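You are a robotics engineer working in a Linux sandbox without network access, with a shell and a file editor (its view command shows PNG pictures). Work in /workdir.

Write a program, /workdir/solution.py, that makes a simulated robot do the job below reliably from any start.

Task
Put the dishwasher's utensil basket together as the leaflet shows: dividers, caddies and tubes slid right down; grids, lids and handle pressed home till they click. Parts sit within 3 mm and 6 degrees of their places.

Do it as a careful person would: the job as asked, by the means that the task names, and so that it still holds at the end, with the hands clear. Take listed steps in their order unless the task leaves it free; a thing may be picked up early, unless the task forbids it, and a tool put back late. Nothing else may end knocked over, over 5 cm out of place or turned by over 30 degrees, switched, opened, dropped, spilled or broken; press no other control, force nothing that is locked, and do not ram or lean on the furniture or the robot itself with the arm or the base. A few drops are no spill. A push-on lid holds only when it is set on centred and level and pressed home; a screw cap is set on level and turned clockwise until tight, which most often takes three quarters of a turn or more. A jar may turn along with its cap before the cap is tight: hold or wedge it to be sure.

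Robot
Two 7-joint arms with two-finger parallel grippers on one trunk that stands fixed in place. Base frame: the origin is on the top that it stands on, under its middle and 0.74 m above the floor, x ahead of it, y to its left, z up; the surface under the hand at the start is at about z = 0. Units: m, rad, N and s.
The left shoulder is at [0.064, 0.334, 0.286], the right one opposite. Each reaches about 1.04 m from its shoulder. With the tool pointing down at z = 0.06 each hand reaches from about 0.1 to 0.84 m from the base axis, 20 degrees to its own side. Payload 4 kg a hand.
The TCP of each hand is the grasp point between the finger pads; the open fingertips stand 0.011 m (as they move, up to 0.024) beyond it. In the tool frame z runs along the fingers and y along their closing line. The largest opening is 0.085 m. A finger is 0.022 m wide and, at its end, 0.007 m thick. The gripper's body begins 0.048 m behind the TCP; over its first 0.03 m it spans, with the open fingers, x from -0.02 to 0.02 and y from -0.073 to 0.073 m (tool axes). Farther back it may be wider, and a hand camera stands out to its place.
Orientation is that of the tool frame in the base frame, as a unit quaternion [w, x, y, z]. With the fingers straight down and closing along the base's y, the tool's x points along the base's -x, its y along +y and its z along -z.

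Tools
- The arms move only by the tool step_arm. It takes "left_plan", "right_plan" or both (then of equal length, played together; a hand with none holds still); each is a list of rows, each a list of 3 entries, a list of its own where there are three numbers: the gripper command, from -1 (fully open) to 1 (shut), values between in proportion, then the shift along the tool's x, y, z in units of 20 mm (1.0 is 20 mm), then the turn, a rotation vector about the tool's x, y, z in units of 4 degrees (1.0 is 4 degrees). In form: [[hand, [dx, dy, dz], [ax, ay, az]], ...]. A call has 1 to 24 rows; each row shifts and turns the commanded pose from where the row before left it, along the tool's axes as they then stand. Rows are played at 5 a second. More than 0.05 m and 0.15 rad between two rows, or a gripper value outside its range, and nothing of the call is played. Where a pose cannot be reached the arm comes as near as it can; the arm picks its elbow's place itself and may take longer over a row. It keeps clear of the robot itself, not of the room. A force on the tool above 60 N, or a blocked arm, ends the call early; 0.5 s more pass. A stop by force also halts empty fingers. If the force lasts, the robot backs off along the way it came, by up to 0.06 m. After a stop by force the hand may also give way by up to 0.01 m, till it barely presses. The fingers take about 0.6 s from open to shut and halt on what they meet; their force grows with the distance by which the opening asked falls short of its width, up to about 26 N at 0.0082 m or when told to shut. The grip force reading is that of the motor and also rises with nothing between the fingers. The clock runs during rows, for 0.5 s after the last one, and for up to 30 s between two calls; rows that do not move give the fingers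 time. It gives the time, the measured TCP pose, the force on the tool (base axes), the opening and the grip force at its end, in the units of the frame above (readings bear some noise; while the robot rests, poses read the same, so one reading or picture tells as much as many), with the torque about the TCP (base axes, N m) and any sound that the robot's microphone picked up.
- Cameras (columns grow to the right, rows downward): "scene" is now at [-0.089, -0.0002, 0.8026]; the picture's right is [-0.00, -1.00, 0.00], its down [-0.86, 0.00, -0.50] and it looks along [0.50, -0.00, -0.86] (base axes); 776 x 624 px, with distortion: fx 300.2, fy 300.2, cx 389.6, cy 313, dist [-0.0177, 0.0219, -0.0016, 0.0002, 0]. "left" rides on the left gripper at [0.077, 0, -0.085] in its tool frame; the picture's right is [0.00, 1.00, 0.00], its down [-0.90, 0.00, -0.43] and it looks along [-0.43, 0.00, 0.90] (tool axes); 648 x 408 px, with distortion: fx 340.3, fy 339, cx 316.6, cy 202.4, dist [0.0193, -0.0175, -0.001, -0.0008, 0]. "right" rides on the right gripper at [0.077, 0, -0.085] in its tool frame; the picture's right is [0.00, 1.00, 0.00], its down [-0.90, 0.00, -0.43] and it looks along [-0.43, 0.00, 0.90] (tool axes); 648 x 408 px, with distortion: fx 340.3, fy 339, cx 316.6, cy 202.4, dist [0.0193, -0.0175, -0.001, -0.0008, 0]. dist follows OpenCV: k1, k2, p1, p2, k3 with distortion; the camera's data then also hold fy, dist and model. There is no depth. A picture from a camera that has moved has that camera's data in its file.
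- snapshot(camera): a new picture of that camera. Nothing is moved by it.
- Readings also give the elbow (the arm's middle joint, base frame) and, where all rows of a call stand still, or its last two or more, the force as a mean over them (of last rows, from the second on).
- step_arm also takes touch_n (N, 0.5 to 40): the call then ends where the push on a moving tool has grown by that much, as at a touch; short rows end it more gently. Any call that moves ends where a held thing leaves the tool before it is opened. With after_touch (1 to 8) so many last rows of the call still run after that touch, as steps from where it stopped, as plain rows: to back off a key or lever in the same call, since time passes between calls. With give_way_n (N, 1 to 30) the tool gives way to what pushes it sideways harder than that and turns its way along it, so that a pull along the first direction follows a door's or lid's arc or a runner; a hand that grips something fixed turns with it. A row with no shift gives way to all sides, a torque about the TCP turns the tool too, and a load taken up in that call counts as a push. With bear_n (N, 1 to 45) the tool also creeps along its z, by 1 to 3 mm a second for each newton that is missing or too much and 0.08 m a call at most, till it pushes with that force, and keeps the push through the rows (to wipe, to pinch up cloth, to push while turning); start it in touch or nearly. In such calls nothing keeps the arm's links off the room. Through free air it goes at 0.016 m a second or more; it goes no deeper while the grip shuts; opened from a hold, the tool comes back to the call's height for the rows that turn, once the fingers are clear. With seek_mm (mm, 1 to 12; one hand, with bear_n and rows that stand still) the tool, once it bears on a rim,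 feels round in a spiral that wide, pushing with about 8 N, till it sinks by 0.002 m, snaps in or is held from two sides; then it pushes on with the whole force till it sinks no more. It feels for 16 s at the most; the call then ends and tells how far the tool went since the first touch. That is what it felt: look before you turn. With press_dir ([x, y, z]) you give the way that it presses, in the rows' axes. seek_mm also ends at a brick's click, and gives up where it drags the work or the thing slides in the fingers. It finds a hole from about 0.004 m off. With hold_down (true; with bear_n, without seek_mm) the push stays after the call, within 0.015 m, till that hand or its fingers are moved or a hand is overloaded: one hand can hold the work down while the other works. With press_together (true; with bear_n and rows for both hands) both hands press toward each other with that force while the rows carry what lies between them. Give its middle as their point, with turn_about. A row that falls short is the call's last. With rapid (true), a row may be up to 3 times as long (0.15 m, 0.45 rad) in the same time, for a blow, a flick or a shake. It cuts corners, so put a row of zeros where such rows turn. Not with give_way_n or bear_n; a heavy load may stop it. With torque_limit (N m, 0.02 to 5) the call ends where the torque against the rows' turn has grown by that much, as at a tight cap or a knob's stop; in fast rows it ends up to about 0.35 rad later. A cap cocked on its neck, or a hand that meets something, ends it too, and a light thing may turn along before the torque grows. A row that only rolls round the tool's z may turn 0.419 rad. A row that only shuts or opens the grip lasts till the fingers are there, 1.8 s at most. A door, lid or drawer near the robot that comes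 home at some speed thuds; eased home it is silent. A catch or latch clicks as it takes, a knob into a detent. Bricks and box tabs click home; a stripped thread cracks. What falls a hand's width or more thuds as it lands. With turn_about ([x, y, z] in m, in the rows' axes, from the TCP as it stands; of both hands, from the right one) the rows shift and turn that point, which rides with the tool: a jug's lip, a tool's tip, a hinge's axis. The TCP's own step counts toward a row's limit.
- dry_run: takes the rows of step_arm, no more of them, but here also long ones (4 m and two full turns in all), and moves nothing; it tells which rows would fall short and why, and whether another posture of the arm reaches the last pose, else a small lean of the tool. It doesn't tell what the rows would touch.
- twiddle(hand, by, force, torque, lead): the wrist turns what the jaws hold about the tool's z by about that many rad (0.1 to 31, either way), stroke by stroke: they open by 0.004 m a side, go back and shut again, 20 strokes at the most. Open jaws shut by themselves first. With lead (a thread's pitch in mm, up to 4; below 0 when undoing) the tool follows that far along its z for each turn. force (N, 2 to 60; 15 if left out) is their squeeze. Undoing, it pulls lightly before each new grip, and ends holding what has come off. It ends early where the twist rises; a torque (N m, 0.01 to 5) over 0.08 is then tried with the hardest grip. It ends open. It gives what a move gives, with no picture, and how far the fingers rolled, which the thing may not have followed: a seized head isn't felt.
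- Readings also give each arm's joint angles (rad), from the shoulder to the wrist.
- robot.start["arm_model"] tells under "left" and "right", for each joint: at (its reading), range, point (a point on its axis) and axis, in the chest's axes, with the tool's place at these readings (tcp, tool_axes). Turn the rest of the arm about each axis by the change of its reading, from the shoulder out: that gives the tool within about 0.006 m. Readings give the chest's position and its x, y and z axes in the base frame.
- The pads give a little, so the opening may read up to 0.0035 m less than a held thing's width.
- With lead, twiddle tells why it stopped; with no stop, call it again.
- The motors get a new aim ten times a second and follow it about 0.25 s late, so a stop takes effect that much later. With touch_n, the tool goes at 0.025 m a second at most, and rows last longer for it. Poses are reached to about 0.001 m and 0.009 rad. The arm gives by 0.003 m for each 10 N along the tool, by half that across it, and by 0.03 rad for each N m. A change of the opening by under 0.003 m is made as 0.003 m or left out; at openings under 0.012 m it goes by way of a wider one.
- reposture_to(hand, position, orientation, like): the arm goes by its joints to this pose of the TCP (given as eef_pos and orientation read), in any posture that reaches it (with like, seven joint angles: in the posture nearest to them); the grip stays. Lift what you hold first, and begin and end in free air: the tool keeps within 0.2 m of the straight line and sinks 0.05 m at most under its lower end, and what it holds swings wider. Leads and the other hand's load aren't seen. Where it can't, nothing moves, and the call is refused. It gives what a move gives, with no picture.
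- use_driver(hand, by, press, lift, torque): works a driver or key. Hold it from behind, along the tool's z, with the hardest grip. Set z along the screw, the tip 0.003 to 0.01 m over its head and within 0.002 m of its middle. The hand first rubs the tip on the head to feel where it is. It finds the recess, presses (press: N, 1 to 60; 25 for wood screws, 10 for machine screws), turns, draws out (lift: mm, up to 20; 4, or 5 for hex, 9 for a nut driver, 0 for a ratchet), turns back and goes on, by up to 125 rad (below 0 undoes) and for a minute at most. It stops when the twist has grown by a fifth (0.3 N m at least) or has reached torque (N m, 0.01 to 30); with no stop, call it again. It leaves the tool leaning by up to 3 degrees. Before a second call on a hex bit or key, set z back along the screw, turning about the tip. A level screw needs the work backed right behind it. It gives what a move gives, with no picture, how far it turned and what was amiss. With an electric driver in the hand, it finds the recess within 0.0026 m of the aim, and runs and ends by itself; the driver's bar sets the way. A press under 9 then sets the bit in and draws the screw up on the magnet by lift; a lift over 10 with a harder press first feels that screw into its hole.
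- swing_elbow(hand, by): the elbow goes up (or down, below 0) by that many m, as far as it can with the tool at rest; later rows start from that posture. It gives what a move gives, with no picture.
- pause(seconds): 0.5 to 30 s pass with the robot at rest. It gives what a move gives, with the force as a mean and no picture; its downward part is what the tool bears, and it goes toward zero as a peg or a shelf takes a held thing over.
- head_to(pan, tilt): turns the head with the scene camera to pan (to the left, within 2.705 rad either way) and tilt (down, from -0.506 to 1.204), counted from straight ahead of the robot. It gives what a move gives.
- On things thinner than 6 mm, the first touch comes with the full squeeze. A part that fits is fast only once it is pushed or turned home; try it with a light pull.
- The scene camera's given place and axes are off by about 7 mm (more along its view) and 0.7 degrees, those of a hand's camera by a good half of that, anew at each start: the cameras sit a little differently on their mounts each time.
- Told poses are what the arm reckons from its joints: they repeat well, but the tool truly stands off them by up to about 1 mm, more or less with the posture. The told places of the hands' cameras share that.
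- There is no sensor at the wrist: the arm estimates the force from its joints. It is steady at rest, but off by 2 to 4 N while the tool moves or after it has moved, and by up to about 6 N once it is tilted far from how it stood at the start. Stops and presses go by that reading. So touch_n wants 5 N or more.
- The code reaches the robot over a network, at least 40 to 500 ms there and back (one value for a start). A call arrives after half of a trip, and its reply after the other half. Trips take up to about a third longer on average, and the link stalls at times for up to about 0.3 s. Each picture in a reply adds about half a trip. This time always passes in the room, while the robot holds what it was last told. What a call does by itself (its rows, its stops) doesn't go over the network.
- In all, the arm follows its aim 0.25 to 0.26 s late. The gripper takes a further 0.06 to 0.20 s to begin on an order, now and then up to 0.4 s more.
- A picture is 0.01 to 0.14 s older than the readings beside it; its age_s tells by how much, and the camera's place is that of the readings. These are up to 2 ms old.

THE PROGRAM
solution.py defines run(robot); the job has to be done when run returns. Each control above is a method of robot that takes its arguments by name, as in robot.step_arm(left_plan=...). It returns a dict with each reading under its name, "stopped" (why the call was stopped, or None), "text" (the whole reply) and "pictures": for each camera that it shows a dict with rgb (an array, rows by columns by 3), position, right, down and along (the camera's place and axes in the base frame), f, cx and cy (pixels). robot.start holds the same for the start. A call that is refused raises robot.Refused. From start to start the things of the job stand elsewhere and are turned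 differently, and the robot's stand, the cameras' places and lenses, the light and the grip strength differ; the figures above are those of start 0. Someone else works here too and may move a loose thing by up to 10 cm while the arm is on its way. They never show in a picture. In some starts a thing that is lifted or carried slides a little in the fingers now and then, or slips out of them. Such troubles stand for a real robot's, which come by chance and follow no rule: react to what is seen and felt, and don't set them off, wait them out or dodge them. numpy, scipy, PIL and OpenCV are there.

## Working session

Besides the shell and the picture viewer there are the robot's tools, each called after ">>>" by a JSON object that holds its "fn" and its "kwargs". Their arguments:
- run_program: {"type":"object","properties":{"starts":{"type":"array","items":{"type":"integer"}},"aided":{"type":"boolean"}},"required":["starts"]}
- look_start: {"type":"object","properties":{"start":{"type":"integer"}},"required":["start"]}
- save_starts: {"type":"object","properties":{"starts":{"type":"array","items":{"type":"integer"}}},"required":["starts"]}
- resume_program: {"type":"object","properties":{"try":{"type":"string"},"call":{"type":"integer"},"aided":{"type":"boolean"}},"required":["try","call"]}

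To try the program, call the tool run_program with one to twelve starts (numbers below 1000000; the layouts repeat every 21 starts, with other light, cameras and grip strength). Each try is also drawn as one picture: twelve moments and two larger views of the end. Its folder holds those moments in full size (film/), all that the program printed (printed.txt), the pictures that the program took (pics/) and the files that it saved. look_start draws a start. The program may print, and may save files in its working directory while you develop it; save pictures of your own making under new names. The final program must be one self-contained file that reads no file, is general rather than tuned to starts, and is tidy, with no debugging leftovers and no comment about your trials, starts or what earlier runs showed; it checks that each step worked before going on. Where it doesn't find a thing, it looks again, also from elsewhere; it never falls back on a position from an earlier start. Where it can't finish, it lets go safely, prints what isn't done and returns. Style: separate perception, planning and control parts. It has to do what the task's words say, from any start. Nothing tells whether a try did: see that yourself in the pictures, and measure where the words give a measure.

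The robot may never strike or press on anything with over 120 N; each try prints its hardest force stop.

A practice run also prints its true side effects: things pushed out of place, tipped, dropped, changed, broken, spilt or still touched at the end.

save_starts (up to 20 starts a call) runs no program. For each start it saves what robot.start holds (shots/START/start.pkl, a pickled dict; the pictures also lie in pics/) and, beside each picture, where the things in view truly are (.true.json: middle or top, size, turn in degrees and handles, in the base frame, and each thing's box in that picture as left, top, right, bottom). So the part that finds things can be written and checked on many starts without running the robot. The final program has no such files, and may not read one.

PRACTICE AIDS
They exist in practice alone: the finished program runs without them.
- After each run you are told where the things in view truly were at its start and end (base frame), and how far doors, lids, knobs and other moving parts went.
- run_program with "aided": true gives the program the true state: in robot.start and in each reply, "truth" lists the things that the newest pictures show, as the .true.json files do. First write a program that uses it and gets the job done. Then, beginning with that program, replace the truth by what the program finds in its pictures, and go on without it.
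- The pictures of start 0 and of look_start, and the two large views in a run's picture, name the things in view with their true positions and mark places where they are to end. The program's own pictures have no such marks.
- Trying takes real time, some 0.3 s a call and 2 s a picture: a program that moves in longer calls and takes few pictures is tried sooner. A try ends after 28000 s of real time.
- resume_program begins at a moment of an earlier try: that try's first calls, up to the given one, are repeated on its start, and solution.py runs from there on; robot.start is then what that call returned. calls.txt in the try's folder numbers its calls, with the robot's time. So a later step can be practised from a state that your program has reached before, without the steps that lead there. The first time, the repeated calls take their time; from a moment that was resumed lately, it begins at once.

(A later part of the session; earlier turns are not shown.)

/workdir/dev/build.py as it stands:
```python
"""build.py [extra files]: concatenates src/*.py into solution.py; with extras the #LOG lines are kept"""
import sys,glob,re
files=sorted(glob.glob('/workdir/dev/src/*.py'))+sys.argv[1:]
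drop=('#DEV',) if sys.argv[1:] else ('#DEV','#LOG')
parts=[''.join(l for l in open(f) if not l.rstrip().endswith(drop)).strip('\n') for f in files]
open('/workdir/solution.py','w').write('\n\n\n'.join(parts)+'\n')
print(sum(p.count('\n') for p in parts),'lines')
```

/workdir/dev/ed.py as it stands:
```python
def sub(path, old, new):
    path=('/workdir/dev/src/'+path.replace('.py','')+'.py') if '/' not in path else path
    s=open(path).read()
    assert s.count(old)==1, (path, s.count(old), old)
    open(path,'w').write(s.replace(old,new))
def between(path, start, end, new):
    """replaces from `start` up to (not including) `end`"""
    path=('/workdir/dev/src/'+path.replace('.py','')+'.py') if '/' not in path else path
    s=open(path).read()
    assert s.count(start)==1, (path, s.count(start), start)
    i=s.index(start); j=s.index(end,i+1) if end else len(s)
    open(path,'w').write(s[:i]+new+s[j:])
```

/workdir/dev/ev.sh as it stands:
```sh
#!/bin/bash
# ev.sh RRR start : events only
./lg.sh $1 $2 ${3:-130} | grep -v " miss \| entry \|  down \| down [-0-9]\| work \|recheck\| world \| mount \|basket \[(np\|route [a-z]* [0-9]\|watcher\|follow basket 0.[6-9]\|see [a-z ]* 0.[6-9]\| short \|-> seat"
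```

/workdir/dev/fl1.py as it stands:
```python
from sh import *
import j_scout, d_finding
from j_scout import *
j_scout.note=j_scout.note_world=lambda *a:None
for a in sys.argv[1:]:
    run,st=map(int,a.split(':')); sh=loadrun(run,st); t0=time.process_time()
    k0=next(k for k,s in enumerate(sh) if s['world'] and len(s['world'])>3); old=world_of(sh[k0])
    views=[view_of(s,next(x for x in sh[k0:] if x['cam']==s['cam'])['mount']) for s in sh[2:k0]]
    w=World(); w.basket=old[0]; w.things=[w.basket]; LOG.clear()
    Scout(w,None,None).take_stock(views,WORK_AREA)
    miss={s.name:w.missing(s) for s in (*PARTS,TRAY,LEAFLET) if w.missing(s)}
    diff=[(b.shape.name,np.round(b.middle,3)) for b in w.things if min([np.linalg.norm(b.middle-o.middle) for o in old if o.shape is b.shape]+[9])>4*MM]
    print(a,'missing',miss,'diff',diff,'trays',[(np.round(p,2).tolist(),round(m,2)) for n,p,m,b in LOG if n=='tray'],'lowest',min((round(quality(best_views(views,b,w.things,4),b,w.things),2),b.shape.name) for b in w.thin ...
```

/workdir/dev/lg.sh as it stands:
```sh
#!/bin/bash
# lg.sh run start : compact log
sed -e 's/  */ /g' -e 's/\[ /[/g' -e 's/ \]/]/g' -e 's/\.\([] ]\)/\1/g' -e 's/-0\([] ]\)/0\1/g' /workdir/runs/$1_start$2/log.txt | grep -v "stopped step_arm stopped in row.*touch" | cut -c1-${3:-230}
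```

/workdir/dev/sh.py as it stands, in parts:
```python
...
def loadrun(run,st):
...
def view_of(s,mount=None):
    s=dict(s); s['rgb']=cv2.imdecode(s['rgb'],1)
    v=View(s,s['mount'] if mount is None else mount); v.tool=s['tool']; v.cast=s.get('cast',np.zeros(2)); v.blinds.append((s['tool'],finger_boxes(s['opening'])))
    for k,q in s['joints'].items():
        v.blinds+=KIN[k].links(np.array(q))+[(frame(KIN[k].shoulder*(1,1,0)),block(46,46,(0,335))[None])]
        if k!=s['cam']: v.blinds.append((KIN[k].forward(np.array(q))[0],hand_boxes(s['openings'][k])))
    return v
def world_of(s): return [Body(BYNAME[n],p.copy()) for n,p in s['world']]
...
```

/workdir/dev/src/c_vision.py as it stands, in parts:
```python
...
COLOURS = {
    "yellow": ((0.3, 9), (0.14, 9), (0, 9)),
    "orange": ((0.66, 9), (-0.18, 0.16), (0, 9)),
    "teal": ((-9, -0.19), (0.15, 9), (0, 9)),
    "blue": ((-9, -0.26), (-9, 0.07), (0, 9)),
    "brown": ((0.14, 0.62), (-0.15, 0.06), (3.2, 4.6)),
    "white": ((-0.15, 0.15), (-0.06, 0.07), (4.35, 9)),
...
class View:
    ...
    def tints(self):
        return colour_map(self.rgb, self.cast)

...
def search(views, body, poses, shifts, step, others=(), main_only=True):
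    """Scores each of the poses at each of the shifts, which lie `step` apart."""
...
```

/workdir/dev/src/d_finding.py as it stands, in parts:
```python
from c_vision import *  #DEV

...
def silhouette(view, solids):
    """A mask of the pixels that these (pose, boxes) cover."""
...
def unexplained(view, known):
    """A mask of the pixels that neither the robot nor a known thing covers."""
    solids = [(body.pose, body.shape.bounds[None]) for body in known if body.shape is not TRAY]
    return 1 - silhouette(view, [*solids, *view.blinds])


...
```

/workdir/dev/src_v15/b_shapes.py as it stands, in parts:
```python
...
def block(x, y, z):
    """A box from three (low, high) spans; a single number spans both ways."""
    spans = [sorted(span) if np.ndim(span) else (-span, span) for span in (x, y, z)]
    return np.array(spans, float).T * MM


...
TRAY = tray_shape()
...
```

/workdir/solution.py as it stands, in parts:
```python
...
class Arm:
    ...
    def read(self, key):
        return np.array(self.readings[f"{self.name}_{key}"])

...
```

View /tmp/o.png

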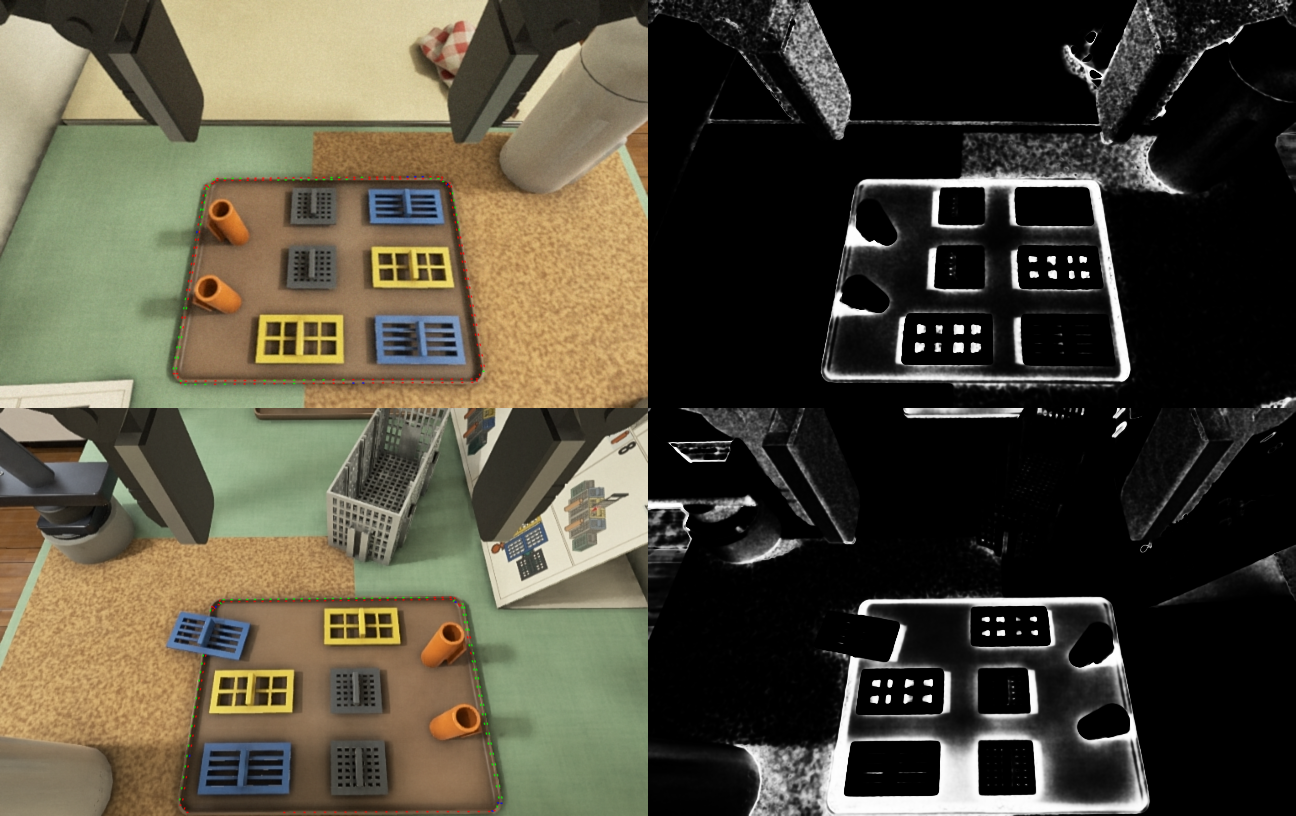

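```bash
cd /workdir/dev; cat > fl3.py <<'EOF'
from sh import *
import re
done={}
for d in sorted(glob.glob('/workdir/runs/*_start*/shots.pkl'))[::-1]:
    m=re.search(r'(\d+)_start(\d+)',d); run,st=int(m[1]),int(m[2])
    if st not in done and run>=20: done[st]=run
P,N=[],[]; rng=np.random.default_rng(0)
for st,run in sorted(done.items())[::2]:
    sh=loadrun(run,st)
    if len(sh)<30 or sh[0]['t']>5: continue
    k0=next(k for k,s in enumerate(sh) if s['world'] and len(s['world'])>3); old=world_of(sh[k0])
    trays=[b for b in old if b.shape is TRAY]
    if len(trays)<2: continue
    for s in sh[2:k0]:
        v=view_of(s,next(x for x in sh[k0:] if x['cam']==s['cam'])['mount'])
        free=cv2.erode(unexplained(v,old),np.ones((7,7)))>0
        t=silhouette(v,[(b.pose,TRAY.bounds[None]) for b in trays])
        table=silhouette(v,[(np.eye(4),block((50,560),(-550,750),(-1,0))[None])])>0
        for L,m in ((P,free&(cv2.erode(t,np.ones((7,7)))>0)),(N,free&table&(cv2.dilate(t,np.ones((7,7)))==0))):
            px=v.tints[:,m].T; L.append(px[rng.random(len(px))<0.003])
P,N=np.concatenate(P),np.concatenate(N); print(len(P),len(N))
print('tray',np.quantile(P,[.02,.1,.5,.9,.98],axis=0).T.round(3))
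W=N[N[:,0]>0.15]; print('warm table',len(W),np.quantile(W,[.02,.1,.5,.9,.98],axis=0).T.round(3))
def like(X,sp): return np.prod([0.5+0.5*np.tanh(np.minimum(v-lo,hi-v)/s) for v,(lo,hi),s in zip(X.T,sp,(0.05,0.025,0.15))],0).mean()
for sp in (COLOURS['brown'],((0.14,0.45),(-0.15,0.04),(3.2,5)),((0.14,0.42),(-0.15,0.03),(3.2,5)),((0.14,0.45),(-0.15,0.03),(3.2,4.85)),((0.14,0.42),(-0.15,0.02),(3.2,5))):
    print(sp,round(like(P,sp),3),round(like(W,sp),3))
EOF
python3 fl3.py; sed -n 350,385p src/d_finding.py
```

```text
24417 111974
tray [[ 0.19  0.25  0.29  0.34  0.37]
 [-0.04 -0.04 -0.02  0.    0.05]
 [ 3.76  4.03  4.4   4.66  4.77]]
warm table 23627 [[ 0.16  0.28  0.43  0.49  0.53]
 [-0.08  0.02  0.04  0.05  0.07]
 [ 4.16  4.43  4.76  4.97  5.1 ]]
((0.14, 0.62), (-0.15, 0.06), (3.2, 4.6)) 0.768 0.225
((0.14, 0.45), (-0.15, 0.04), (3.2, 5)) 0.943 0.291
((0.14, 0.42), (-0.15, 0.03), (3.2, 5)) 0.916 0.137
((0.14, 0.45), (-0.15, 0.03), (3.2, 4.85)) 0.905 0.165
((0.14, 0.42), (-0.15, 0.02), (3.2, 5)) 0.887 0.094
    first, second, third = hull.points[hull.simplices].transpose(1, 0, 2)
    areas = np.cumsum(np.linalg.norm(np.cross(second - first, third - first), axis=1))
    ticks = np.arange(count) + 0.5
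    facet = np.searchsorted(areas, ticks * areas[-1] / count)
    out, across = np.sqrt(ticks * 0.7549 % 1)[:, None], (ticks * 0.5698 % 1)[:, None]
    points = first[facet] + out * (second - first)[facet] + out * across * (third - second)[facet]
    return points.astype(np.float32), hull.equations[facet, :3].astype(np.float32)


def seated_pieces(bodies):
    return [Body(piece, body.pose @ pose) for body in bodies for piece, pose in body.shape.pieces]


def evidence(view, shape, known):
    """For each pixel, from -1 to 1, how much it speaks for a part of that shape that isn't known yet."""
    def beyond(bodies):
        return cv2.erode(unexplained(view, bodies), np.ones((7, 7)))

    likeness = view.likeness(shape.colours) * (view.texture if shape.perforated else 1)
    patch = cv2.morphologyEx(likeness, cv2.MORPH_CLOSE, cv2.getStructuringElement(cv2.MORPH_ELLIPSE, (15, 15)))
    basket = next(body for body in known if body.shape.name == BASKET.name)
    seated = seated_pieces([basket])
    telling = beyond([body for body in known if body.shape is LEAFLET or body.shape.colours[0] in shape.colours])
    if shape is DIVIDER:
        telling *= beyond([basket])
    elif "dark" in shape.colours:
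        telling *= np.maximum(beyond([basket]), 1 - beyond([body for body in seated if body.shape is not DIVIDER]))
        patch *= np.clip(2 - 6 * cv2.GaussianBlur(view.likeness(("yellow", "blue", "teal")), (0, 0), 6), 0, 1)
    against = np.clip(1 - 3 * patch, 0, 1) * (0.25 + 0.75 * unexplained(view, known))
    return np.clip(3 * patch - 1, 0, 1) * telling - against


class Swarm:
    """Many guesses at a part's pose, which are bettered by how their silhouettes cover its patches."""

    def __init__(self, views, shape, known, area):
```

```bash
cd /workdir/dev; python3 - <<'EOF'
from ed import *
sub('c_vision','"brown": ((0.14, 0.62), (-0.15, 0.06), (3.2, 4.6)),','"brown": ((0.14, 0.42), (-0.15, 0.03), (3.2, 5.0)),')
EOF
export OMP_NUM_THREADS=1 OPENBLAS_NUM_THREADS=1; python3 fl1.py 44:128 39:109 > /tmp/a.txt 2>&1 & python3 fl1.py 37:2 26:30 > /tmp/b.txt 2>&1; wait; cat /tmp/a.txt /tmp/b.txt | sed 's/np.float32//g' | cut -c1-520; ./ev.sh 044 131 170 | head -60
```

```text
44:128 missing {} diff [('tray', array([0.36, 0.36, 0.01])), ('tray', array([ 0.34, -0.23,  0.01])), ('divider', array([0.42, 0.44, 0.05])), ('divider', array([0.42, 0.36, 0.05])), ('handle', array([0.42, 0.29, 0.08]))] trays [([0.38, 0.37, 0.53], 0.64), ([0.33, -0.23, 0.53], 0.64), ([0.26, 0.36, 0.33], 0.63), ([0.45, -0.21, 0.31], (0.42)), ([0.34, -0.11, 0.25], (0.34)), ([0.21, -0.18, 0.24], (0.5)), ([0.5, 0.34, 0.23], (0.38)), ([0.36, 0.25, 0.21], 0.51)] lowest (0.56, 'tube') 36
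39:109 missing {} diff [('tray', array([ 0.34, -0.18,  0.01]))] trays [([0.33, -0.18, 0.53], 0.68), ([0.34, 0.45, 0.51], 0.52), ([0.45, -0.17, 0.3], (0.41)), ([0.22, 0.42, 0.28], (0.3)), ([0.33, 0.33, 0.27], 0.59), ([0.16, -0.17, 0.24], (0.45)), ([0.32, -0.06, 0.23], (0.28)), ([0.46, 0.42, 0.21], 0.53)] lowest (0.56, 'caddy') 58
37:2 missing {} diff [('tray', array([ 0.34, -0.23,  0.01]))] trays [([0.36, 0.37, 0.55], 0.63), ([0.33, -0.23, 0.52], 0.68), ([0.24, 0.34, 0.33], (0.3)), ([0.45, -0.21, 0.31], (0.37)), ([0.48, 0.39, 0.27], 0.62), ([0.34, -0.11, 0.25], (0.33)), ([0.21, -0.18, 0.23], (0.46)), ([0.34, 0.25, 0.22], 0.66)] lowest (0.6, 'caddy lid') 48
26:30 missing {} diff [('tray', array([ 0.34, -0.18,  0.01]))] trays [([0.34, -0.17, 0.5], 0.67), ([0.34, 0.46, 0.5], 0.61), ([0.46, -0.18, 0.3], (0.22)), ([0.22, 0.43, 0.27], 0.6), ([0.33, 0.34, 0.25], 0.57), ([0.16, -0.17, 0.22], (0.49)), ([0.46, 0.51, 0.2], (0.53)), ([0.38, -0.29, 0.19], (0.33))] lowest (0.56, 'caddy lid') 44
 132.7 c56 p17 slide basket left [-15 -35 0 0 0 0]
 184.4 c64 p18 gripped 0.0068 [-0.4 0 -0.2 0.1 0.1 0]
 190.7 c69 p19 slid 0.78 [-0.8 -0.8 0 0 0 -0.3]
 190.7 c69 p19 == divider left from [0.397 0.47 0.052] seat lean 0 cost 0.0
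 210.7 c79 p20 gripped 0.0029 [-0.2 0.2 -0.5 -0.1 -0.2 0]
 259.2 c113 p30 seat 0.68 [1.5 0.1 1.4 -0.1 -1.1 -0.1] truth[-2.2, -1.0, 1.4, -0.3] tilt 0
 259.2 c113 p30 == divider left from [0.392 0.395 0.052] seat lean 1 cost 0.0
 278.0 c123 p31 gripped 0.0029 [-0.3 0.3 -0.7 0.2 0 0]
 322.9 c153 p39 seat 0.72 [0.2 -0.3 -0.2 0.1 0 -0.1] truth[-1.2, -0.7, -0.2, -0.1] tilt 0
 322.9 c153 p39 == spoon grid right from [0.369 -0.152 0.019] seat lean 0 cost 0.0
 341.7 c162 p40 gripped 0.0061 [0 -0.6 -0.8 0 -0.1 0.2]
 389.0 c191 p46 pressed True
 394.1 c197 p48 seat 0.66 [-0.1 0 0.5 -0.2 0.3 -0.1] truth[-0.1, -0.2, 0.5, -0.2] tilt 0
 394.1 c197 p48 == spoon grid left from [0.244 -0.23 0.019] seat lean 0 cost 1.5
 411.0 c204 p49 TROUBLE the spoon grid isn't as it was
 411.0 c204 p49 == spoon grid right from [0.26 -0.178 0.019] seat lean 0 cost 1.0
 435.2 c215 p50 gripped 0.0061 [-0.4 -0.2 -0.5 0 -0.1 -0.3]
 439.6 c218 p50 INJECT at way
 439.6 c220 p50 INJECT spoon grid [0.307 -0.051 0.153]
 443.3 c221 p50 TROUBLE the spoon grid slipped out of the fingers
 478.3 c235 p54 seated? spoon grid 0.0 truth[-8.5, 52.6, -0.5, -0.6] tilt 0
 478.3 c235 p54 tumbled spoon grid 1.2 1.0 0.83 [0.305 -0.051 0.014] 0 1 truth[-2.1, 0.4, 1.2, 0.3] tilt 0
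 478.3 c235 p54 == spoon grid left from [0.305 -0.051 0.014] seat lean 0 cost 0.0
 506.2 c243 p55 gripped 0.0061 [-0.1 -0.5 0.1 0.2 0.1 0.1]
 542.4 c271 p61 pressed True
 547.5 c277 p63 seat 0.67 [0.1 0.2 0.5 -0.2 -0.4 0.1] truth[-1.6, -0.7, 0.4, 0.1] tilt 0
 547.5 c277 p63 == fork grid left from [0.244 -0.309 0.017] seat lean 1 cost 2.1
 573.8 c287 p64 gripped 0.0061 [0 0.2 -0.4 0.1 -0.1 -0.1]
 605.8 c305 p68 INJECT at rim
 605.8 c307 p68 INJECT fork grid [0.39 0.066 0.154]
 609.7 c308 p68 TROUBLE the fork grid slipped out of the fingers
 638.1 c321 p72 seated? fork grid 0.0 truth[175.0, -41.5, 90.9, 34.9] tilt 0
 638.1 c321 p72 seated? fork grid 0.0 truth[153.5, 112.8, 91.0, 34.2] tilt 0
 638.1 c321 p72 tumbled fork grid 0.9 0.99 0.82 [0.257 0.068 0.014] 0 1 truth[-1.3, -0.4, 1.1, -0.2] tilt 0
 638.1 c321 p72 == fork grid left from [0.257 0.068 0.014] seat lean 0 cost 0.0
 668.5 c329 p73 gripped 0.0061 [0.3 -0.6 -0.8 0 -0.1 0.1]
 704.8 c356 p79 pressed True
 710.1 c362 p81 seat 0.72 [-0.1 0 -0.3 0.2 -0.4 0.1] truth[-1.0, -0.4, -0.2, 0.2] tilt 0
 710.1 c362 p81 == fork grid left from [0.142 -0.153 0.013] seat lean 13 cost 2.5
 743.5 c372 p82 gripped 0.0061 [-0.2 0.2 -0.6 0 -0.1 -0.3]
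 777.1 c386 p84 INJECT at rim
 777.1 c388 p84 INJECT fork grid [0.372 0.113 0.153]
 781.1 c389 p84 TROUBLE the fork grid slipped out of the fingers
 810.8 c402 p88 seated? fork grid 0.0 truth[-23.3, 153.9, -0.1, 0.2] tilt 0
 810.8 c402 p88 tumbled fork grid 1.54 0.68 0.56 [0.433 0.028 0.097] 175 -4 truth[-1.0, -0.3, -8.0, 0.2] tilt 0
 810.8 c402 p88 == fork grid left from [0.433 0.028 0.097] PINCH3 lean 0 cost 2.0
 839.4 c406 p89 see fork grid 0.57 [0.3 0.1 0.6 -0.3 2.2 -0.4] truth[-1.2, -0.3, -7.4, 0.1] tilt 0
 844.4 c409 p89 gripped 0.0 [0.2 0 -0.4 0.2 0.1 0.2]
 844.4 c409 p89 missed 0.0 [0.2 0 -0.4 0.2 0.1 0.2]
 847.1 c411 p89 TROUBLE the fingers didn't close on the fork grid
 870.5 c424 p93 == fork grid left from [0.433 0.028 0.098] PINCH3 lean 2 cost 2.1
 886.5 c434 p95 gripped 0.0 [0.3 -0.1 -0.6 -0.1 -0.1 -0.1]
 886.5 c434 p95 missed 0.0 [0.3 -0.1 -0.6 -0.1 -0.1 -0.1]
 889.2 c436 p95 TROUBLE the fingers didn't close on the fork grid
 918.0 c449 p99 == fork grid left from [0.433 0.028 0.097] PINCH3 lean 2 cost 2.2
 945.7 c459 p101 gripped 0.0 [0.5 -0.2 0.4 0.2 0 0.1]
 945.7 c459 p101 missed 0.0 [0.5 -0.2 0.4 0.2 0 0.1]
 948.2 c461 p101 TROUBLE the fingers didn't close on the fork grid
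 970.9 c474 p105 seated? fork grid 0.0 truth[-23.4, 153.9, -0.9, 0.3] tilt 0
 970.9 c474 p105 tumbled fork grid 1.7 0.84 0.77 [0.433 0.028 0.104] 0 -6 truth[-1.4, 0.0, -0.6, 0.4] tilt 0
```

```bash
cd /workdir/dev; ./ev.sh 044 131 150 | sed -n 61,92p; cp -r src src_v16; python3 build.py exp/log.py; python3 -c "import ast;ast.parse(open('/workdir/solution.py').read())"; grep -c INJECT /workdir/solution.py
```

```text
1005.7 c486 p109 seated? fork grid 0.0 truth[-23.2, 154.4, -0.4, 0.4] tilt 0
1005.7 c486 p109 tumbled fork grid 1.63 0.52 0.61 [0.433 0.027 0.096] 179 -2 truth[-1.2, -0.5, -8.7, 0.2] tilt 0
1005.7 c486 p109 == fork grid left from [0.433 0.027 0.096] PINCH3 lean 0 cost 2.0
1035.6 c496 p111 gripped 0.0 [0 0.2 0.1 -0.3 0 0.3]
1035.6 c496 p111 missed 0.0 [0 0.2 0.1 -0.3 0 0.3]
1038.2 c498 p111 TROUBLE the fingers didn't close on the fork grid
1068.1 c511 p115 == fork grid left from [0.433 0.028 0.098] PINCH3 lean 3 cost 2.2
1078.4 c515 p116 see fork grid 0.57 [-0.4 0 0.5 0.7 -0.1 -0.6] truth[-1.2, -0.4, -6.7, -0.6] tilt 0
1083.1 c518 p116 gripped 0.0 [0.3 -0.1 -0.3 0.1 0.2 -0.1]
1083.1 c518 p116 missed 0.0 [0.3 -0.1 -0.3 0.1 0.2 -0.1]
1085.8 c520 p116 TROUBLE the fingers didn't close on the fork grid
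1116.9 c533 p120 == fork grid left from [0.433 0.028 0.098] PINCH40 lean 0 cost 3.2
1134.1 c543 p122 gripped 0.0274 [0.3 -0.1 -0.3 0 0.2 0.1]
1134.1 c543 p122 missed 0.0274 [0.3 -0.1 -0.3 0 0.2 0.1]
1137.0 c545 p122 TROUBLE the fingers didn't close on the fork grid
1170.1 c558 p126 seated? fork grid 0.0 truth[-23.2, 154.0, -0.8, -0.3] tilt 0
1170.1 c558 p126 tumbled fork grid 1.73 0.65 0.61 [0.432 0.028 0.097] 180 -2 truth[-1.5, 0.5, -7.9, 0.2] tilt 0
1170.1 c558 p126 tumbled fork grid 0.3 0.96 0.69 [0.21 0.11 0.012] 160 -2 truth[-2.6, 0.3, -0.9, 0.4] tilt 160
1170.1 c558 p126 == fork grid left from [0.21 0.11 0.012] PINCH47 lean 0 cost 1.4
1200.6 c566 p127 gripped 0.0468 [0.1 0.2 -0.2 -0.1 0 0.1]
1201.8 c567 p127 -> HANDOVER [0.358 0.013 0.269] 4 -0.3
1204.0 c568 p127 refused it found no way there; nothing moved
1237.3 c582 p130 gripped 0.0061 [0.5 0.4 -0.2 0.3 0 0.1]
1293.5 c617 p136 pressed True
1298.6 c623 p138 seat 0.74 [-0.1 0.4 -0.3 -0.4 0.4 0.1] truth[-0.4, 0.4, -0.2, 0.2] tilt 0
1298.6 c623 p138 == caddy right from [0.245 0.363 0.039] seat lean 12 cost 3.0
1330.1 c637 p139 gripped 0.0562 [0.5 0 0.8 0.3 0.1 0.1]
1368.5 c654 p141 INJECT at way
1368.5 c656 p141 INJECT caddy [0.294 0.328 0.175]
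1372.5 c657 p141 TROUBLE the caddy slipped out of the fingers
1402.3 c671 p145 seated? caddy 0.0 truth[148.0, -351.4, -3.9, 21.2] tilt 0
1402.3 c671 p145 seated? caddy 0.0 truth[110.3, -91.9, -3.7, -158.6] tilt 0
3101 lines
0
```

>>> {"fn": "run_program", "kwargs": {"starts": [128,133,134,135,136,137], "aided": true}}

```text
start 128: the program ran to its end; ended at 1361 s after 610 calls; force stops 0; side effects: none; picture: runs/045_start128/film.png
truly, at the start (base frame, m): utensil basket middle [0.416, 0.052, 0.05], turned 66.0 degrees; basket divider middle [0.424, 0.438, 0.052], turned -91.0 degrees; chopstick tube middle [0.456, -0.19, 0.044], turned -180.0 degrees; basket divider middle [0.423, 0.363, 0.052], turned -91.0 degrees; side caddy middle [0.274, 0.31, 0.039], turned -1.0 degrees; chopstick tube middle [0.456, -0.27, 0.044], turned -180.0 degrees; caddy lid middle [0.36, -0.23, 0.017], turned -90.0 degrees; fork grid middle [0.186, -0.162, 0.017], turned 79.0 degrees; spoon grid middle [0.245, -0.23, 0.017], turned -90.0 degrees; caddy lid middle [0.36, -0.308, 0.017], turned -90.0 degrees; fork grid middle [0.245, -0.308, 0.017], turned -90.0 degrees; spoon grid middle [0.37, -0.152, 0.017], turned -90.0 degrees; basket handle middle [0.422, 0.287, 0.082], turned -91.0 degrees; utensil basket leaflet middle [0.64, 0.085, 0.133], turned -90.0 degrees; grid tray middle [0.34, -0.23, 0.006], turned -90.0 degrees; divider tray middle [0.363, 0.364, 0.012], turned -91.0 degrees
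truly, at the end (base frame, m): utensil basket middle [0.419, 0.055, 0.05], turned 65.0 degrees; basket divider middle [0.438, 0.104, 0.052], turned -115.0 degrees; side caddy middle [0.471, 0.175, 0.035], turned 65.0 degrees; chopstick tube middle [0.494, 0.078, 0.04], turned -25.0 degrees; basket divider middle [0.393, 0.009, 0.052], turned -115.0 degrees; side caddy middle [0.361, -0.062, 0.035], turned -114.0 degrees; chopstick tube middle [0.45, -0.016, 0.04], turned -25.0 degrees; caddy lid middle [0.472, 0.179, 0.075], turned -115.0 degrees; fork grid middle [0.383, -0.014, 0.105], turned -115.0 degrees; spoon grid middle [0.405, 0.033, 0.105], turned 65.0 degrees; caddy lid middle [0.36, -0.066, 0.075], turned 66.0 degrees; fork grid middle [0.448, 0.128, 0.105], turned 65.0 degrees; spoon grid middle [0.426, 0.08, 0.105], turned 65.0 degrees; basket handle middle [0.415, 0.057, 0.082], turned -115.0 degrees; checked napkin middle [0.13, -0.569, 0.017], its own corners [[0.077, -0.566, 0.025], [0.139, -0.657, 0.003], [0.106, -0.611, 0.032], [0.07, -0.458, 0.003]], 19% lying open; divider tray middle [0.363, 0.363, 0.012], turned -91.0 degrees
The basket is put together.

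start 133: the program ran to its end; ended at 1188 s after 632 calls; force stops 0; side effects: none; picture: runs/045_start133/film.png
truly, at the start (base frame, m): utensil basket middle [0.445, 0.104, 0.05], turned -91.0 degrees; basket divider middle [0.407, 0.522, 0.052], turned -95.0 degrees; side caddy middle [0.23, 0.541, 0.039], turned -154.0 degrees; chopstick tube middle [0.441, -0.202, 0.044], turned 172.0 degrees; basket divider middle [0.4, 0.447, 0.052], turned -95.0 degrees; side caddy middle [0.248, 0.378, 0.039], turned 16.0 degrees; chopstick tube middle [0.43, -0.281, 0.044], turned 172.0 degrees; caddy lid middle [0.341, -0.228, 0.017], turned -98.0 degrees; fork grid middle [0.253, -0.158, 0.017], turned 0.0 degrees; spoon grid middle [0.145, -0.208, 0.016], turned -96.0 degrees; caddy lid middle [0.33, -0.305, 0.017], turned -98.0 degrees; fork grid middle [0.216, -0.289, 0.017], turned -98.0 degrees; spoon grid middle [0.362, -0.152, 0.017], turned -98.0 degrees; basket handle middle [0.393, 0.371, 0.082], turned -95.0 degrees; grid tray middle [0.321, -0.225, 0.006], turned -98.0 degrees; utensil basket leaflet middle [0.631, 0.199, 0.133], turned -93.0 degrees
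truly, at the end (base frame, m): utensil basket middle [0.445, 0.105, 0.05], turned -91.0 degrees; basket divider middle [0.45, 0.158, 0.052], turned 89.0 degrees; side caddy middle [0.446, -0.025, 0.035], turned -91.0 degrees; chopstick tube middle [0.386, 0.055, 0.04], turned 179.0 degrees; basket divider middle [0.448, 0.053, 0.052], turned -91.0 degrees; side caddy middle [0.452, 0.236, 0.035], turned 89.0 degrees; chopstick tube middle [0.389, 0.159, 0.04], turned 179.0 degrees; caddy lid middle [0.446, -0.029, 0.075], turned 89.0 degrees; fork grid middle [0.447, 0.027, 0.105], turned 89.0 degrees; spoon grid middle [0.449, 0.131, 0.105], turned 89.0 degrees; caddy lid middle [0.452, 0.24, 0.075], turned 89.0 degrees; fork grid middle [0.451, 0.183, 0.105], turned 89.0 degrees; spoon grid middle [0.448, 0.079, 0.105], turned -91.0 degrees; basket handle middle [0.449, 0.105, 0.082], turned 88.0 degrees; checked napkin middle [0.13, -0.519, 0.017], its own corners [[0.077, -0.516, 0.025], [0.139, -0.607, 0.003], [0.106, -0.561, 0.032], [0.07, -0.408, 0.003]], 19% lying open; divider tray middle [0.34, 0.453, 0.012], turned -95.0 degrees
The basket is put together.

start 134: the program ran to its end; ended at 1280 s after 670 calls; force stops 0; side effects: none; picture: runs/045_start134/film.png
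truly, at the start (base frame, m): utensil basket middle [0.451, 0.161, 0.05], turned -92.0 degrees; basket divider middle [0.384, 0.519, 0.052], turned -89.0 degrees; side caddy middle [0.236, 0.495, 0.039], turned 1.0 degrees; chopstick tube middle [0.456, -0.14, 0.044], turned -180.0 degrees; basket divider middle [0.386, 0.444, 0.052], turned -89.0 degrees; side caddy middle [0.265, 0.413, 0.039], turned -130.0 degrees; chopstick tube middle [0.456, -0.22, 0.044], turned -180.0 degrees; caddy lid middle [0.36, -0.18, 0.017], turned -90.0 degrees; fork grid middle [0.245, -0.102, 0.017], turned -90.0 degrees; spoon grid middle [0.245, -0.18, 0.017], turned -90.0 degrees; caddy lid middle [0.36, -0.258, 0.017], turned -90.0 degrees; fork grid middle [0.245, -0.258, 0.017], turned -90.0 degrees; spoon grid middle [0.37, -0.102, 0.017], turned -90.0 degrees; basket handle middle [0.388, 0.368, 0.082], turned -89.0 degrees; grid tray middle [0.34, -0.18, 0.006], turned -90.0 degrees; utensil basket leaflet middle [0.63, 0.224, 0.133], turned -89.0 degrees
truly, at the end (base frame, m): utensil basket middle [0.45, 0.159, 0.05], turned -92.0 degrees; basket divider middle [0.456, 0.211, 0.052], turned 88.0 degrees; side caddy middle [0.45, 0.028, 0.035], turned -92.0 degrees; chopstick tube middle [0.391, 0.109, 0.04], turned 178.0 degrees; basket divider middle [0.452, 0.107, 0.052], turned -92.0 degrees; side caddy middle [0.458, 0.289, 0.035], turned 88.0 degrees; chopstick tube middle [0.394, 0.212, 0.04], turned 178.0 degrees; caddy lid middle [0.458, 0.293, 0.075], turned 88.0 degrees; fork grid middle [0.451, 0.081, 0.105], turned -92.0 degrees; spoon grid middle [0.454, 0.185, 0.105], turned 88.0 degrees; caddy lid middle [0.45, 0.024, 0.075], turned 88.0 degrees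; fork grid middle [0.456, 0.236, 0.105], turned -92.0 degrees; spoon grid middle [0.453, 0.133, 0.105], turned 88.0 degrees; basket handle middle [0.453, 0.159, 0.082], turned -92.0 degrees; checked napkin middle [0.13, -0.519, 0.017], its own corners [[0.077, -0.516, 0.025], [0.139, -0.607, 0.003], [0.106, -0.561, 0.032], [0.07, -0.408, 0.003]], 19% lying open; divider tray middle [0.326, 0.442, 0.012], turned -89.0 degrees
The basket is put together.

start 135: the program ran to its end; ended at 1152 s after 637 calls; force stops 0; side effects: none; picture: runs/045_start135/film.png
truly, at the start (base frame, m): utensil basket middle [0.438, 0.193, 0.05], turned 87.0 degrees; basket divider middle [0.4, 0.525, 0.052], turned -90.0 degrees; side caddy middle [0.291, 0.517, 0.039], turned -23.0 degrees; chopstick tube middle [0.456, -0.14, 0.044], turned -180.0 degrees; basket divider middle [0.4, 0.45, 0.052], turned -90.0 degrees; side caddy middle [0.301, 0.417, 0.039], turned 130.0 degrees; chopstick tube middle [0.456, -0.22, 0.044], turned -180.0 degrees; caddy lid middle [0.36, -0.18, 0.017], turned -90.0 degrees; fork grid middle [0.245, -0.102, 0.017], turned -90.0 degrees; spoon grid middle [0.245, -0.18, 0.017], turned -90.0 degrees; caddy lid middle [0.36, -0.258, 0.017], turned -90.0 degrees; fork grid middle [0.245, -0.258, 0.017], turned -90.0 degrees; spoon grid middle [0.37, -0.102, 0.017], turned -90.0 degrees; basket handle middle [0.4, 0.374, 0.082], turned -90.0 degrees; utensil basket leaflet middle [0.625, 0.153, 0.133], turned -87.0 degrees; grid tray middle [0.34, -0.18, 0.006], turned -90.0 degrees
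truly, at the end (base frame, m): utensil basket middle [0.429, 0.159, 0.05], turned 88.0 degrees; basket divider middle [0.424, 0.107, 0.052], turned 88.0 degrees; side caddy middle [0.43, 0.29, 0.035], turned 88.0 degrees; chopstick tube middle [0.486, 0.106, 0.04], turned -2.0 degrees; basket divider middle [0.427, 0.211, 0.052], turned -92.0 degrees; side caddy middle [0.422, 0.028, 0.035], turned -91.0 degrees; chopstick tube middle [0.489, 0.209, 0.04], turned -2.0 degrees; caddy lid middle [0.422, 0.025, 0.075], turned -91.0 degrees; fork grid middle [0.423, 0.081, 0.105], turned -92.0 degrees; spoon grid middle [0.426, 0.185, 0.105], turned 88.0 degrees; caddy lid middle [0.43, 0.293, 0.075], turned -92.0 degrees; fork grid middle [0.428, 0.237, 0.105], turned 88.0 degrees; spoon grid middle [0.425, 0.133, 0.105], turned 88.0 degrees; basket handle middle [0.426, 0.159, 0.082], turned -92.0 degrees; checked napkin middle [0.13, -0.519, 0.017], its own corners [[0.077, -0.516, 0.025], [0.139, -0.607, 0.003], [0.106, -0.561, 0.032], [0.07, -0.408, 0.003]], 19% lying open; divider tray middle [0.34, 0.45, 0.012], turned -90.0 degrees
The basket is put together.

start 136: the program ran to its end; ended at 1182 s after 623 calls; force stops 0; side effects: none; picture: runs/045_start136/film.png
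truly, at the start (base frame, m): utensil basket middle [0.457, 0.091, 0.05], turned 93.0 degrees; basket divider middle [0.392, 0.521, 0.052], turned -94.0 degrees; side caddy middle [0.259, 0.528, 0.039], turned 152.0 degrees; chopstick tube middle [0.456, -0.14, 0.044], turned -180.0 degrees; basket divider middle [0.387, 0.446, 0.052], turned -94.0 degrees; side caddy middle [0.27, 0.377, 0.039], turned -47.0 degrees; chopstick tube middle [0.456, -0.22, 0.044], turned -180.0 degrees; caddy lid middle [0.36, -0.18, 0.017], turned -90.0 degrees; fork grid middle [0.081, -0.12, 0.013], turned 11.0 degrees; spoon grid middle [0.245, -0.18, 0.017], turned -90.0 degrees; caddy lid middle [0.36, -0.258, 0.017], turned -90.0 degrees; fork grid middle [0.245, -0.258, 0.017], turned -90.0 degrees; spoon grid middle [0.37, -0.102, 0.017], turned -90.0 degrees; basket handle middle [0.382, 0.37, 0.082], turned -94.0 degrees; utensil basket leaflet middle [0.627, 0.167, 0.133], turned -90.0 degrees; grid tray middle [0.34, -0.18, 0.006], turned -90.0 degrees
truly, at the end (base frame, m): utensil basket middle [0.432, 0.15, 0.05], turned 93.0 degrees; basket divider middle [0.431, 0.097, 0.052], turned 93.0 degrees; side caddy middle [0.422, 0.28, 0.035], turned 93.0 degrees; chopstick tube middle [0.493, 0.101, 0.04], turned 3.0 degrees; basket divider middle [0.426, 0.202, 0.052], turned 93.0 degrees; side caddy middle [0.435, 0.019, 0.035], turned -88.0 degrees; chopstick tube middle [0.488, 0.204, 0.04], turned 3.0 degrees; caddy lid middle [0.436, 0.015, 0.075], turned 92.0 degrees; fork grid middle [0.433, 0.072, 0.105], turned -87.0 degrees; spoon grid middle [0.427, 0.176, 0.105], turned 93.0 degrees; caddy lid middle [0.422, 0.284, 0.075], turned -87.0 degrees; fork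 grid middle [0.425, 0.228, 0.105], turned 93.0 degrees; spoon grid middle [0.43, 0.124, 0.105], turned 93.0 degrees; basket handle middle [0.429, 0.15, 0.082], turned -87.0 degrees; checked napkin middle [0.13, -0.519, 0.017], its own corners [[0.077, -0.516, 0.025], [0.139, -0.607, 0.003], [0.106, -0.561, 0.032], [0.07, -0.408, 0.003]], 19% lying open; divider tray middle [0.327, 0.45, 0.012], turned -94.0 degrees
The basket is put together.

start 137: the program ran to its end; ended at 1092 s after 591 calls; force stops 0; side effects: none; picture: runs/045_start137/film.png
truly, at the start (base frame, m): utensil basket middle [0.42, 0.09, 0.05], turned -103.0 degrees; basket divider middle [0.404, 0.475, 0.052], turned -91.0 degrees; side caddy middle [0.241, 0.457, 0.039], turned -87.0 degrees; chopstick tube middle [0.456, -0.19, 0.044], turned -180.0 degrees; basket divider middle [0.402, 0.4, 0.052], turned -91.0 degrees; side caddy middle [0.252, 0.348, 0.039], turned -1.0 degrees; chopstick tube middle [0.456, -0.27, 0.044], turned -180.0 degrees; caddy lid middle [0.36, -0.23, 0.017], turned -90.0 degrees; fork grid middle [0.27, -0.138, 0.017], turned 160.0 degrees; spoon grid middle [0.245, -0.23, 0.017], turned -90.0 degrees; caddy lid middle [0.36, -0.308, 0.017], turned -90.0 degrees; fork grid middle [0.245, -0.308, 0.017], turned -90.0 degrees; spoon grid middle [0.37, -0.152, 0.017], turned -90.0 degrees; basket handle middle [0.4, 0.323, 0.082], turned -91.0 degrees; utensil basket leaflet middle [0.631, 0.064, 0.133], turned -87.0 degrees; grid tray middle [0.34, -0.23, 0.006], turned -90.0 degrees
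truly, at the end (base frame, m): utensil basket middle [0.419, 0.09, 0.05], turned -103.0 degrees; basket divider middle [0.411, 0.039, 0.052], turned 77.0 degrees; side caddy middle [0.393, -0.038, 0.035], turned -103.0 degrees; chopstick tube middle [0.352, 0.052, 0.04], turned 167.0 degrees; basket divider middle [0.435, 0.14, 0.052], turned -103.0 degrees; side caddy middle [0.453, 0.217, 0.035], turned 77.0 degrees; chopstick tube middle [0.375, 0.153, 0.04], turned 167.0 degrees; caddy lid middle [0.454, 0.22, 0.075], turned -103.0 degrees; fork grid middle [0.405, 0.013, 0.105], turned 77.0 degrees; spoon grid middle [0.429, 0.115, 0.105], turned -103.0 degrees; caddy lid middle [0.392, -0.042, 0.075], turned 77.0 degrees; fork grid middle [0.441, 0.165, 0.105], turned -103.0 degrees; spoon grid middle [0.417, 0.064, 0.105], turned 77.0 degrees; basket handle middle [0.423, 0.089, 0.082], turned -103.0 degrees; checked napkin middle [0.13, -0.569, 0.017], its own corners [[0.077, -0.566, 0.025], [0.139, -0.657, 0.003], [0.106, -0.611, 0.032], [0.07, -0.458, 0.003]], 19% lying open; divider tray middle [0.342, 0.401, 0.012], turned -91.0 degrees
The basket is put together.
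```

```bash
cd /workdir/dev
for s in 128 133 134 135 136 137; do echo "== $s"; grep -E "TROUBLE|Stopped|Traceback|tip out|drag|slide basket|HANDOVER|STOPOVER|LAY|cpu" /workdir/runs/045_start$s/log.txt | cut -c1-120; done; diff -rq src src_v16; ls /workdir/runs | tail -8
```

```text
== 128
1361.2 c610 p138 cpu 104
== 133
1187.9 c632 p146 cpu 110
== 134
 502.8 c235 p55 TROUBLE the fork grid isn't where it was
 796.7 c390 p87   -> STOPOVER [0.27 0.06 0.  ] 0 0.0
1279.5 c670 p150 cpu 110
== 135
 136.1 c56 p17 slide basket left [ -5. -35.   0.   0.   0.   0.]
1152.3 c637 p142 cpu 99
== 136
 145.3 c56 p17 slide basket left [-20.  20.   0.   0.   0.   0.]
 188.6 c65 p19 TROUBLE the basket isn't where it was
 218.9 c78 p23 slide basket left [-30.  -5.   0.   0.   0.   0.]
1181.9 c623 p134 cpu 110
== 137
 598.9 c301 p68 TROUBLE the caddy isn't as it was
1091.5 c591 p131 cpu 97
044_start131
044_start132
045_start128
045_start133
045_start134
045_start135
045_start136
045_start137
```

```bash
cd /workdir/dev; ls /workdir/runs/045_start128 /workdir/runs/019_start11; (nohup ./z1.sh all > z_v16.txt 2>&1 &) ; cat src/a_geometry.py; sed -n 1,110p src/b_shapes.py
```

```text
/workdir/runs/019_start11:
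calls.txt
film
film.png
pics
printed.txt
solution.py

/workdir/runs/045_start128:
calls.txt
film
film.png
log.txt
pics
printed.txt
shots.pkl
solution.py
"""Puts the dishwasher's utensil basket together as its leaflet shows.

Perception fits models of the parts to the edges and colours in the hands' pictures.
Planning chooses grips, seats and routes that keep clear of everything that has been seen.
Control moves the arms, looks and feels whether each step worked, and reports a Trouble if not.
The job takes the seats in the leaflet's order and, after a Trouble, looks again and plans anew.
"""

from contextlib import contextmanager, suppress
from copy import copy
from dataclasses import dataclass, replace
from functools import cached_property, lru_cache
from itertools import islice, product, takewhile

import cv2
import numpy as np
from scipy.spatial import ConvexHull, cKDTree
from scipy.spatial.transform import Rotation

MM = 0.001
DEG = np.pi / 180
UP = np.array([0.0, 0.0, 1.0])


# ======================================================================
# Geometry
# ======================================================================

def rotation(vector):
    return cv2.Rodrigues(np.asarray(vector, float))[0]


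def rotation_vector(matrix):
    return Rotation.from_matrix(matrix[:3, :3]).as_rotvec()


def frame(position=(0, 0, 0), axes=None):
    pose = np.eye(4)
    pose[:3, 3] = position
    if axes is not None:
        pose[:3, :3] = axes
    return pose


def shift(x=0.0, y=0.0, z=0.0):
    return frame((x, y, z))


def turn(x=0.0, y=0.0, z=0.0):
    return frame(axes=rotation((x, y, z)))


def inverse(pose):
    return np.linalg.inv(pose)


def apply(pose, points):
    return np.asarray(points) @ pose[:3, :3].T + pose[:3, 3]


def nudge(pose, twist):
    """The pose shifted and turned about its own origin, along the outer axes."""
    return frame(pose[:3, 3] + twist[:3], rotation(twist[3:]) @ pose[:3, :3])


def twist_between(start, end):
    return np.r_[end[:3, 3] - start[:3, 3], rotation_vector(end[:3, :3] @ start[:3, :3].T)]


def gap_between(start, end):
    twist = twist_between(start, end)
    return np.linalg.norm(twist[:3]), np.linalg.norm(twist[3:])


def heading(pose):
    return np.arctan2(pose[1, 0], pose[0, 0])


def levelled(pose, height=0.0):
    return shift(*pose[:2, 3], height) @ turn(z=heading(pose))


def wrap(angle):
    return (angle + np.pi) % (2 * np.pi) - np.pi


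def unit(vectors):
    vectors = np.asarray(vectors, float)
    return vectors / np.maximum(np.linalg.norm(vectors, axis=-1, keepdims=True), 1e-12)


def squared_up(matrix):
    left, _, right = np.linalg.svd(matrix)
    return left @ right


def ray_spans(origin, rays, boxes):
    """Where each ray enters and leaves each box, in multiples of the ray."""
    rays = np.where(np.abs(rays) < 1e-9, 1e-9, rays).astype(np.float32)
    corners = (boxes - origin).astype(np.float32)
    enter, leave = None, None
    for axis in range(3):
        low = corners[None, :, 0, axis] / rays[:, axis, None]
        high = corners[None, :, 1, axis] / rays[:, axis, None]
        near, far = np.minimum(low, high), np.maximum(low, high)
        enter = near if enter is None else np.maximum(enter, near)
        leave = far if leave is None else np.minimum(leave, far)
    return enter, leave


def box_distance(points, boxes):
    """Signed distance of each point from the nearest of the boxes."""
    middle, half = boxes.mean(1), (boxes[:, 1] - boxes[:, 0]) / 2
    excess = np.abs(points[:, None] - middle) - half
    outside = np.linalg.norm(np.maximum(excess, 0), axis=2)
    return (outside + np.minimum(excess.max(2), 0)).min(1)


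def separation(pose, boxes, other_pose, other_boxes):
    """Least gap between two sets of boxes; below zero where they overlap."""
    own, other = pose[:3, :3], other_pose[:3, :3]
    axes = np.vstack([own.T, other.T, np.cross(own.T[:, None], other.T[None]).reshape(9, 3)])
    axes = unit(axes[np.linalg.norm(axes, axis=1) > 1e-3])
    middles = [apply(p, b.mean(1)) @ axes.T for p, b in ((pose, boxes), (other_pose, other_boxes))]
    radii = [(b[:, 1] - b[:, 0]) / 2 @ np.abs(axes @ r).T for r, b in ((own, boxes), (other, other_boxes))]
    return (np.abs(middles[0][:, None] - middles[1]) - radii[0][:, None] - radii[1]).max(2).min()


def blend(start, end, share):
    return nudge(start, share * twist_between(start, end))
from a_geometry import *  #DEV


# ======================================================================
# Shapes of the things (mm; each stands on z = 0 of its own frame)
# ======================================================================

def block(x, y, z):
    """A box from three (low, high) spans; a single number spans both ways."""
    spans = [sorted(span) if np.ndim(span) else (-span, span) for span in (x, y, z)]
    return np.array(spans, float).T * MM


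def holes(count, pitch, width, middle=0.0):
    centres = middle + (np.arange(count) - (count - 1) / 2) * pitch
    return [((centre - width / 2) * MM, (centre + width / 2) * MM) for centre in centres]


def perforated(plate, **holes_by_axis):
    """The bars that are left of a plate with rows and columns of holes."""
    bars = []
    for name, openings in holes_by_axis.items():
        axis = "xyz".index(name)
        stops = [plate[0, axis], *np.ravel(openings), plate[1, axis]]
        for low, high in zip(stops[::2], stops[1::2]):
            bars.append(plate.copy())
            bars[-1][:, axis] = low, high
    return bars


def box_edges(boxes, spacing):
    """Points on the convex edges of a union of boxes: places, directions, face normals."""
    boxes = np.round(boxes, 6)
    cuts = [np.unique(boxes[:, :, axis]) for axis in range(3)]
    filled = np.zeros([len(cut) + 1 for cut in cuts], bool)
    for box in boxes:
        filled[tuple(slice(*np.searchsorted(cuts[a], box[:, a]) + 1) for a in range(3))] = True
    points, directions, normals = [], [], []
    axes = np.eye(3)
    for along, first, second in ((0, 1, 2), (1, 2, 0), (2, 0, 1)):
        cells = filled.transpose(first, second, along)
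        around = {(1, 1): cells[:-1, :-1], (1, -1): cells[:-1, 1:],
                  (-1, 1): cells[1:, :-1], (-1, -1): cells[1:, 1:]}
        alone = sum(cell.astype(int) for cell in around.values()) == 1
        for (out_first, out_second), cell in around.items():
            change = np.diff((cell & alone).astype(int), axis=2)
            for (i, j, start), (_, _, end) in zip(np.argwhere(change > 0), np.argwhere(change < 0)):
                low, high = cuts[along][start], cuts[along][end]
                if high - low < 2.5 * MM:
                    continue
                count = max(1, int((high - low) / spacing))
                for place in low + (np.arange(count) + 0.5) * (high - low) / count:
                    points.append(axes[along] * place + axes[first] * cuts[first][i]
                                  + axes[second] * cuts[second][j])
                    directions.append(axes[along])
                    normals.append((axes[first] * out_first, axes[second] * out_second))
    return np.array(points), np.array(directions), np.array(normals)


def box_faces(boxes, spacing):
    """Points on the outer faces of a union of boxes, with their normals."""
    points, normals = [], []
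    for box in boxes:
        counts = np.maximum(1, np.round((box[1] - box[0]) / spacing)).astype(int)
        ticks = [box[0, a] + (np.arange(n) + 0.5) * (box[1, a] - box[0, a]) / n
                 for a, n in enumerate(counts)]
        for axis in range(3):
            for side in (0, 1):
                grid = np.meshgrid(*(box[side, a] if a == axis else ticks[a] for a in range(3)))
                points.append(np.stack(grid, -1).reshape(-1, 3))
                normals.append(np.tile(np.eye(3)[axis] * (2 * side - 1), (len(points[-1]), 1)))
    points, normals = np.concatenate(points), np.concatenate(normals)
    outer = box_distance(points + 0.2 * MM * normals, boxes) > 0
    return points[outer], normals[outer]


class Shape:
    """A rigid thing: `hull` has its plates without their holes, `bars` with them."""

    def __init__(self, name, colour, plain, plates=(), spacing=4 * MM):
        self.name, self.colours, self.perforated = name, (colour,), bool(plates)
        self.pieces = []        # shapes that have been joined to it, with their poses
        self.hull = np.array([*plain, *(plate for plate, _ in plates)])
        self.bars = np.array([*plain, *(bar for plate, pattern in plates
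                                        for bar in perforated(plate, **pattern))])
        self.points, self.directions, self.normals = box_edges(self.bars, spacing)
        outward = 0.3 * MM * self.normals
        self.outer = np.column_stack([box_distance(self.points + outward[:, k] - outward[:, 1 - k], self.hull) > 0
                                      for k in (0, 1)])
        self.smooth = np.zeros(len(self.points), bool)
        self.face_points, self.face_normals = box_faces(self.bars, 1.5 * spacing)
        self.measure()

    def measure(self):
        self.bounds = np.array([self.hull[:, 0].min(0), self.hull[:, 1].max(0)])
        self.middle = self.bounds.mean(0)
        self.radius = np.linalg.norm(self.bounds[1] - self.middle)
        self.main = self.outer.all(1)       # edges of the hull, as against those of the holes
        self.outline = self.points[self.main]

    def joined(self, other, pose):
        """This shape with another one fixed to it, at a pose that is turned by right angles only."""
        whole, axes = copy(self), pose[:3, :3].T
        whole.colours, whole.pieces = tuple(dict.fromkeys(self.colours + other.colours)), [*self.pieces, (other, pose)]
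        whole.add(hull=np.sort(apply(pose, other.hull), axis=1), bars=np.sort(apply(pose, other.bars), axis=1),
                  points=apply(pose, other.points), directions=other.directions @ axes,
                  normals=other.normals @ axes, outer=other.outer, smooth=other.smooth,
                  face_points=apply(pose, other.face_points), face_normals=other.face_normals @ axes)
        whole.measure()
        return whole
```

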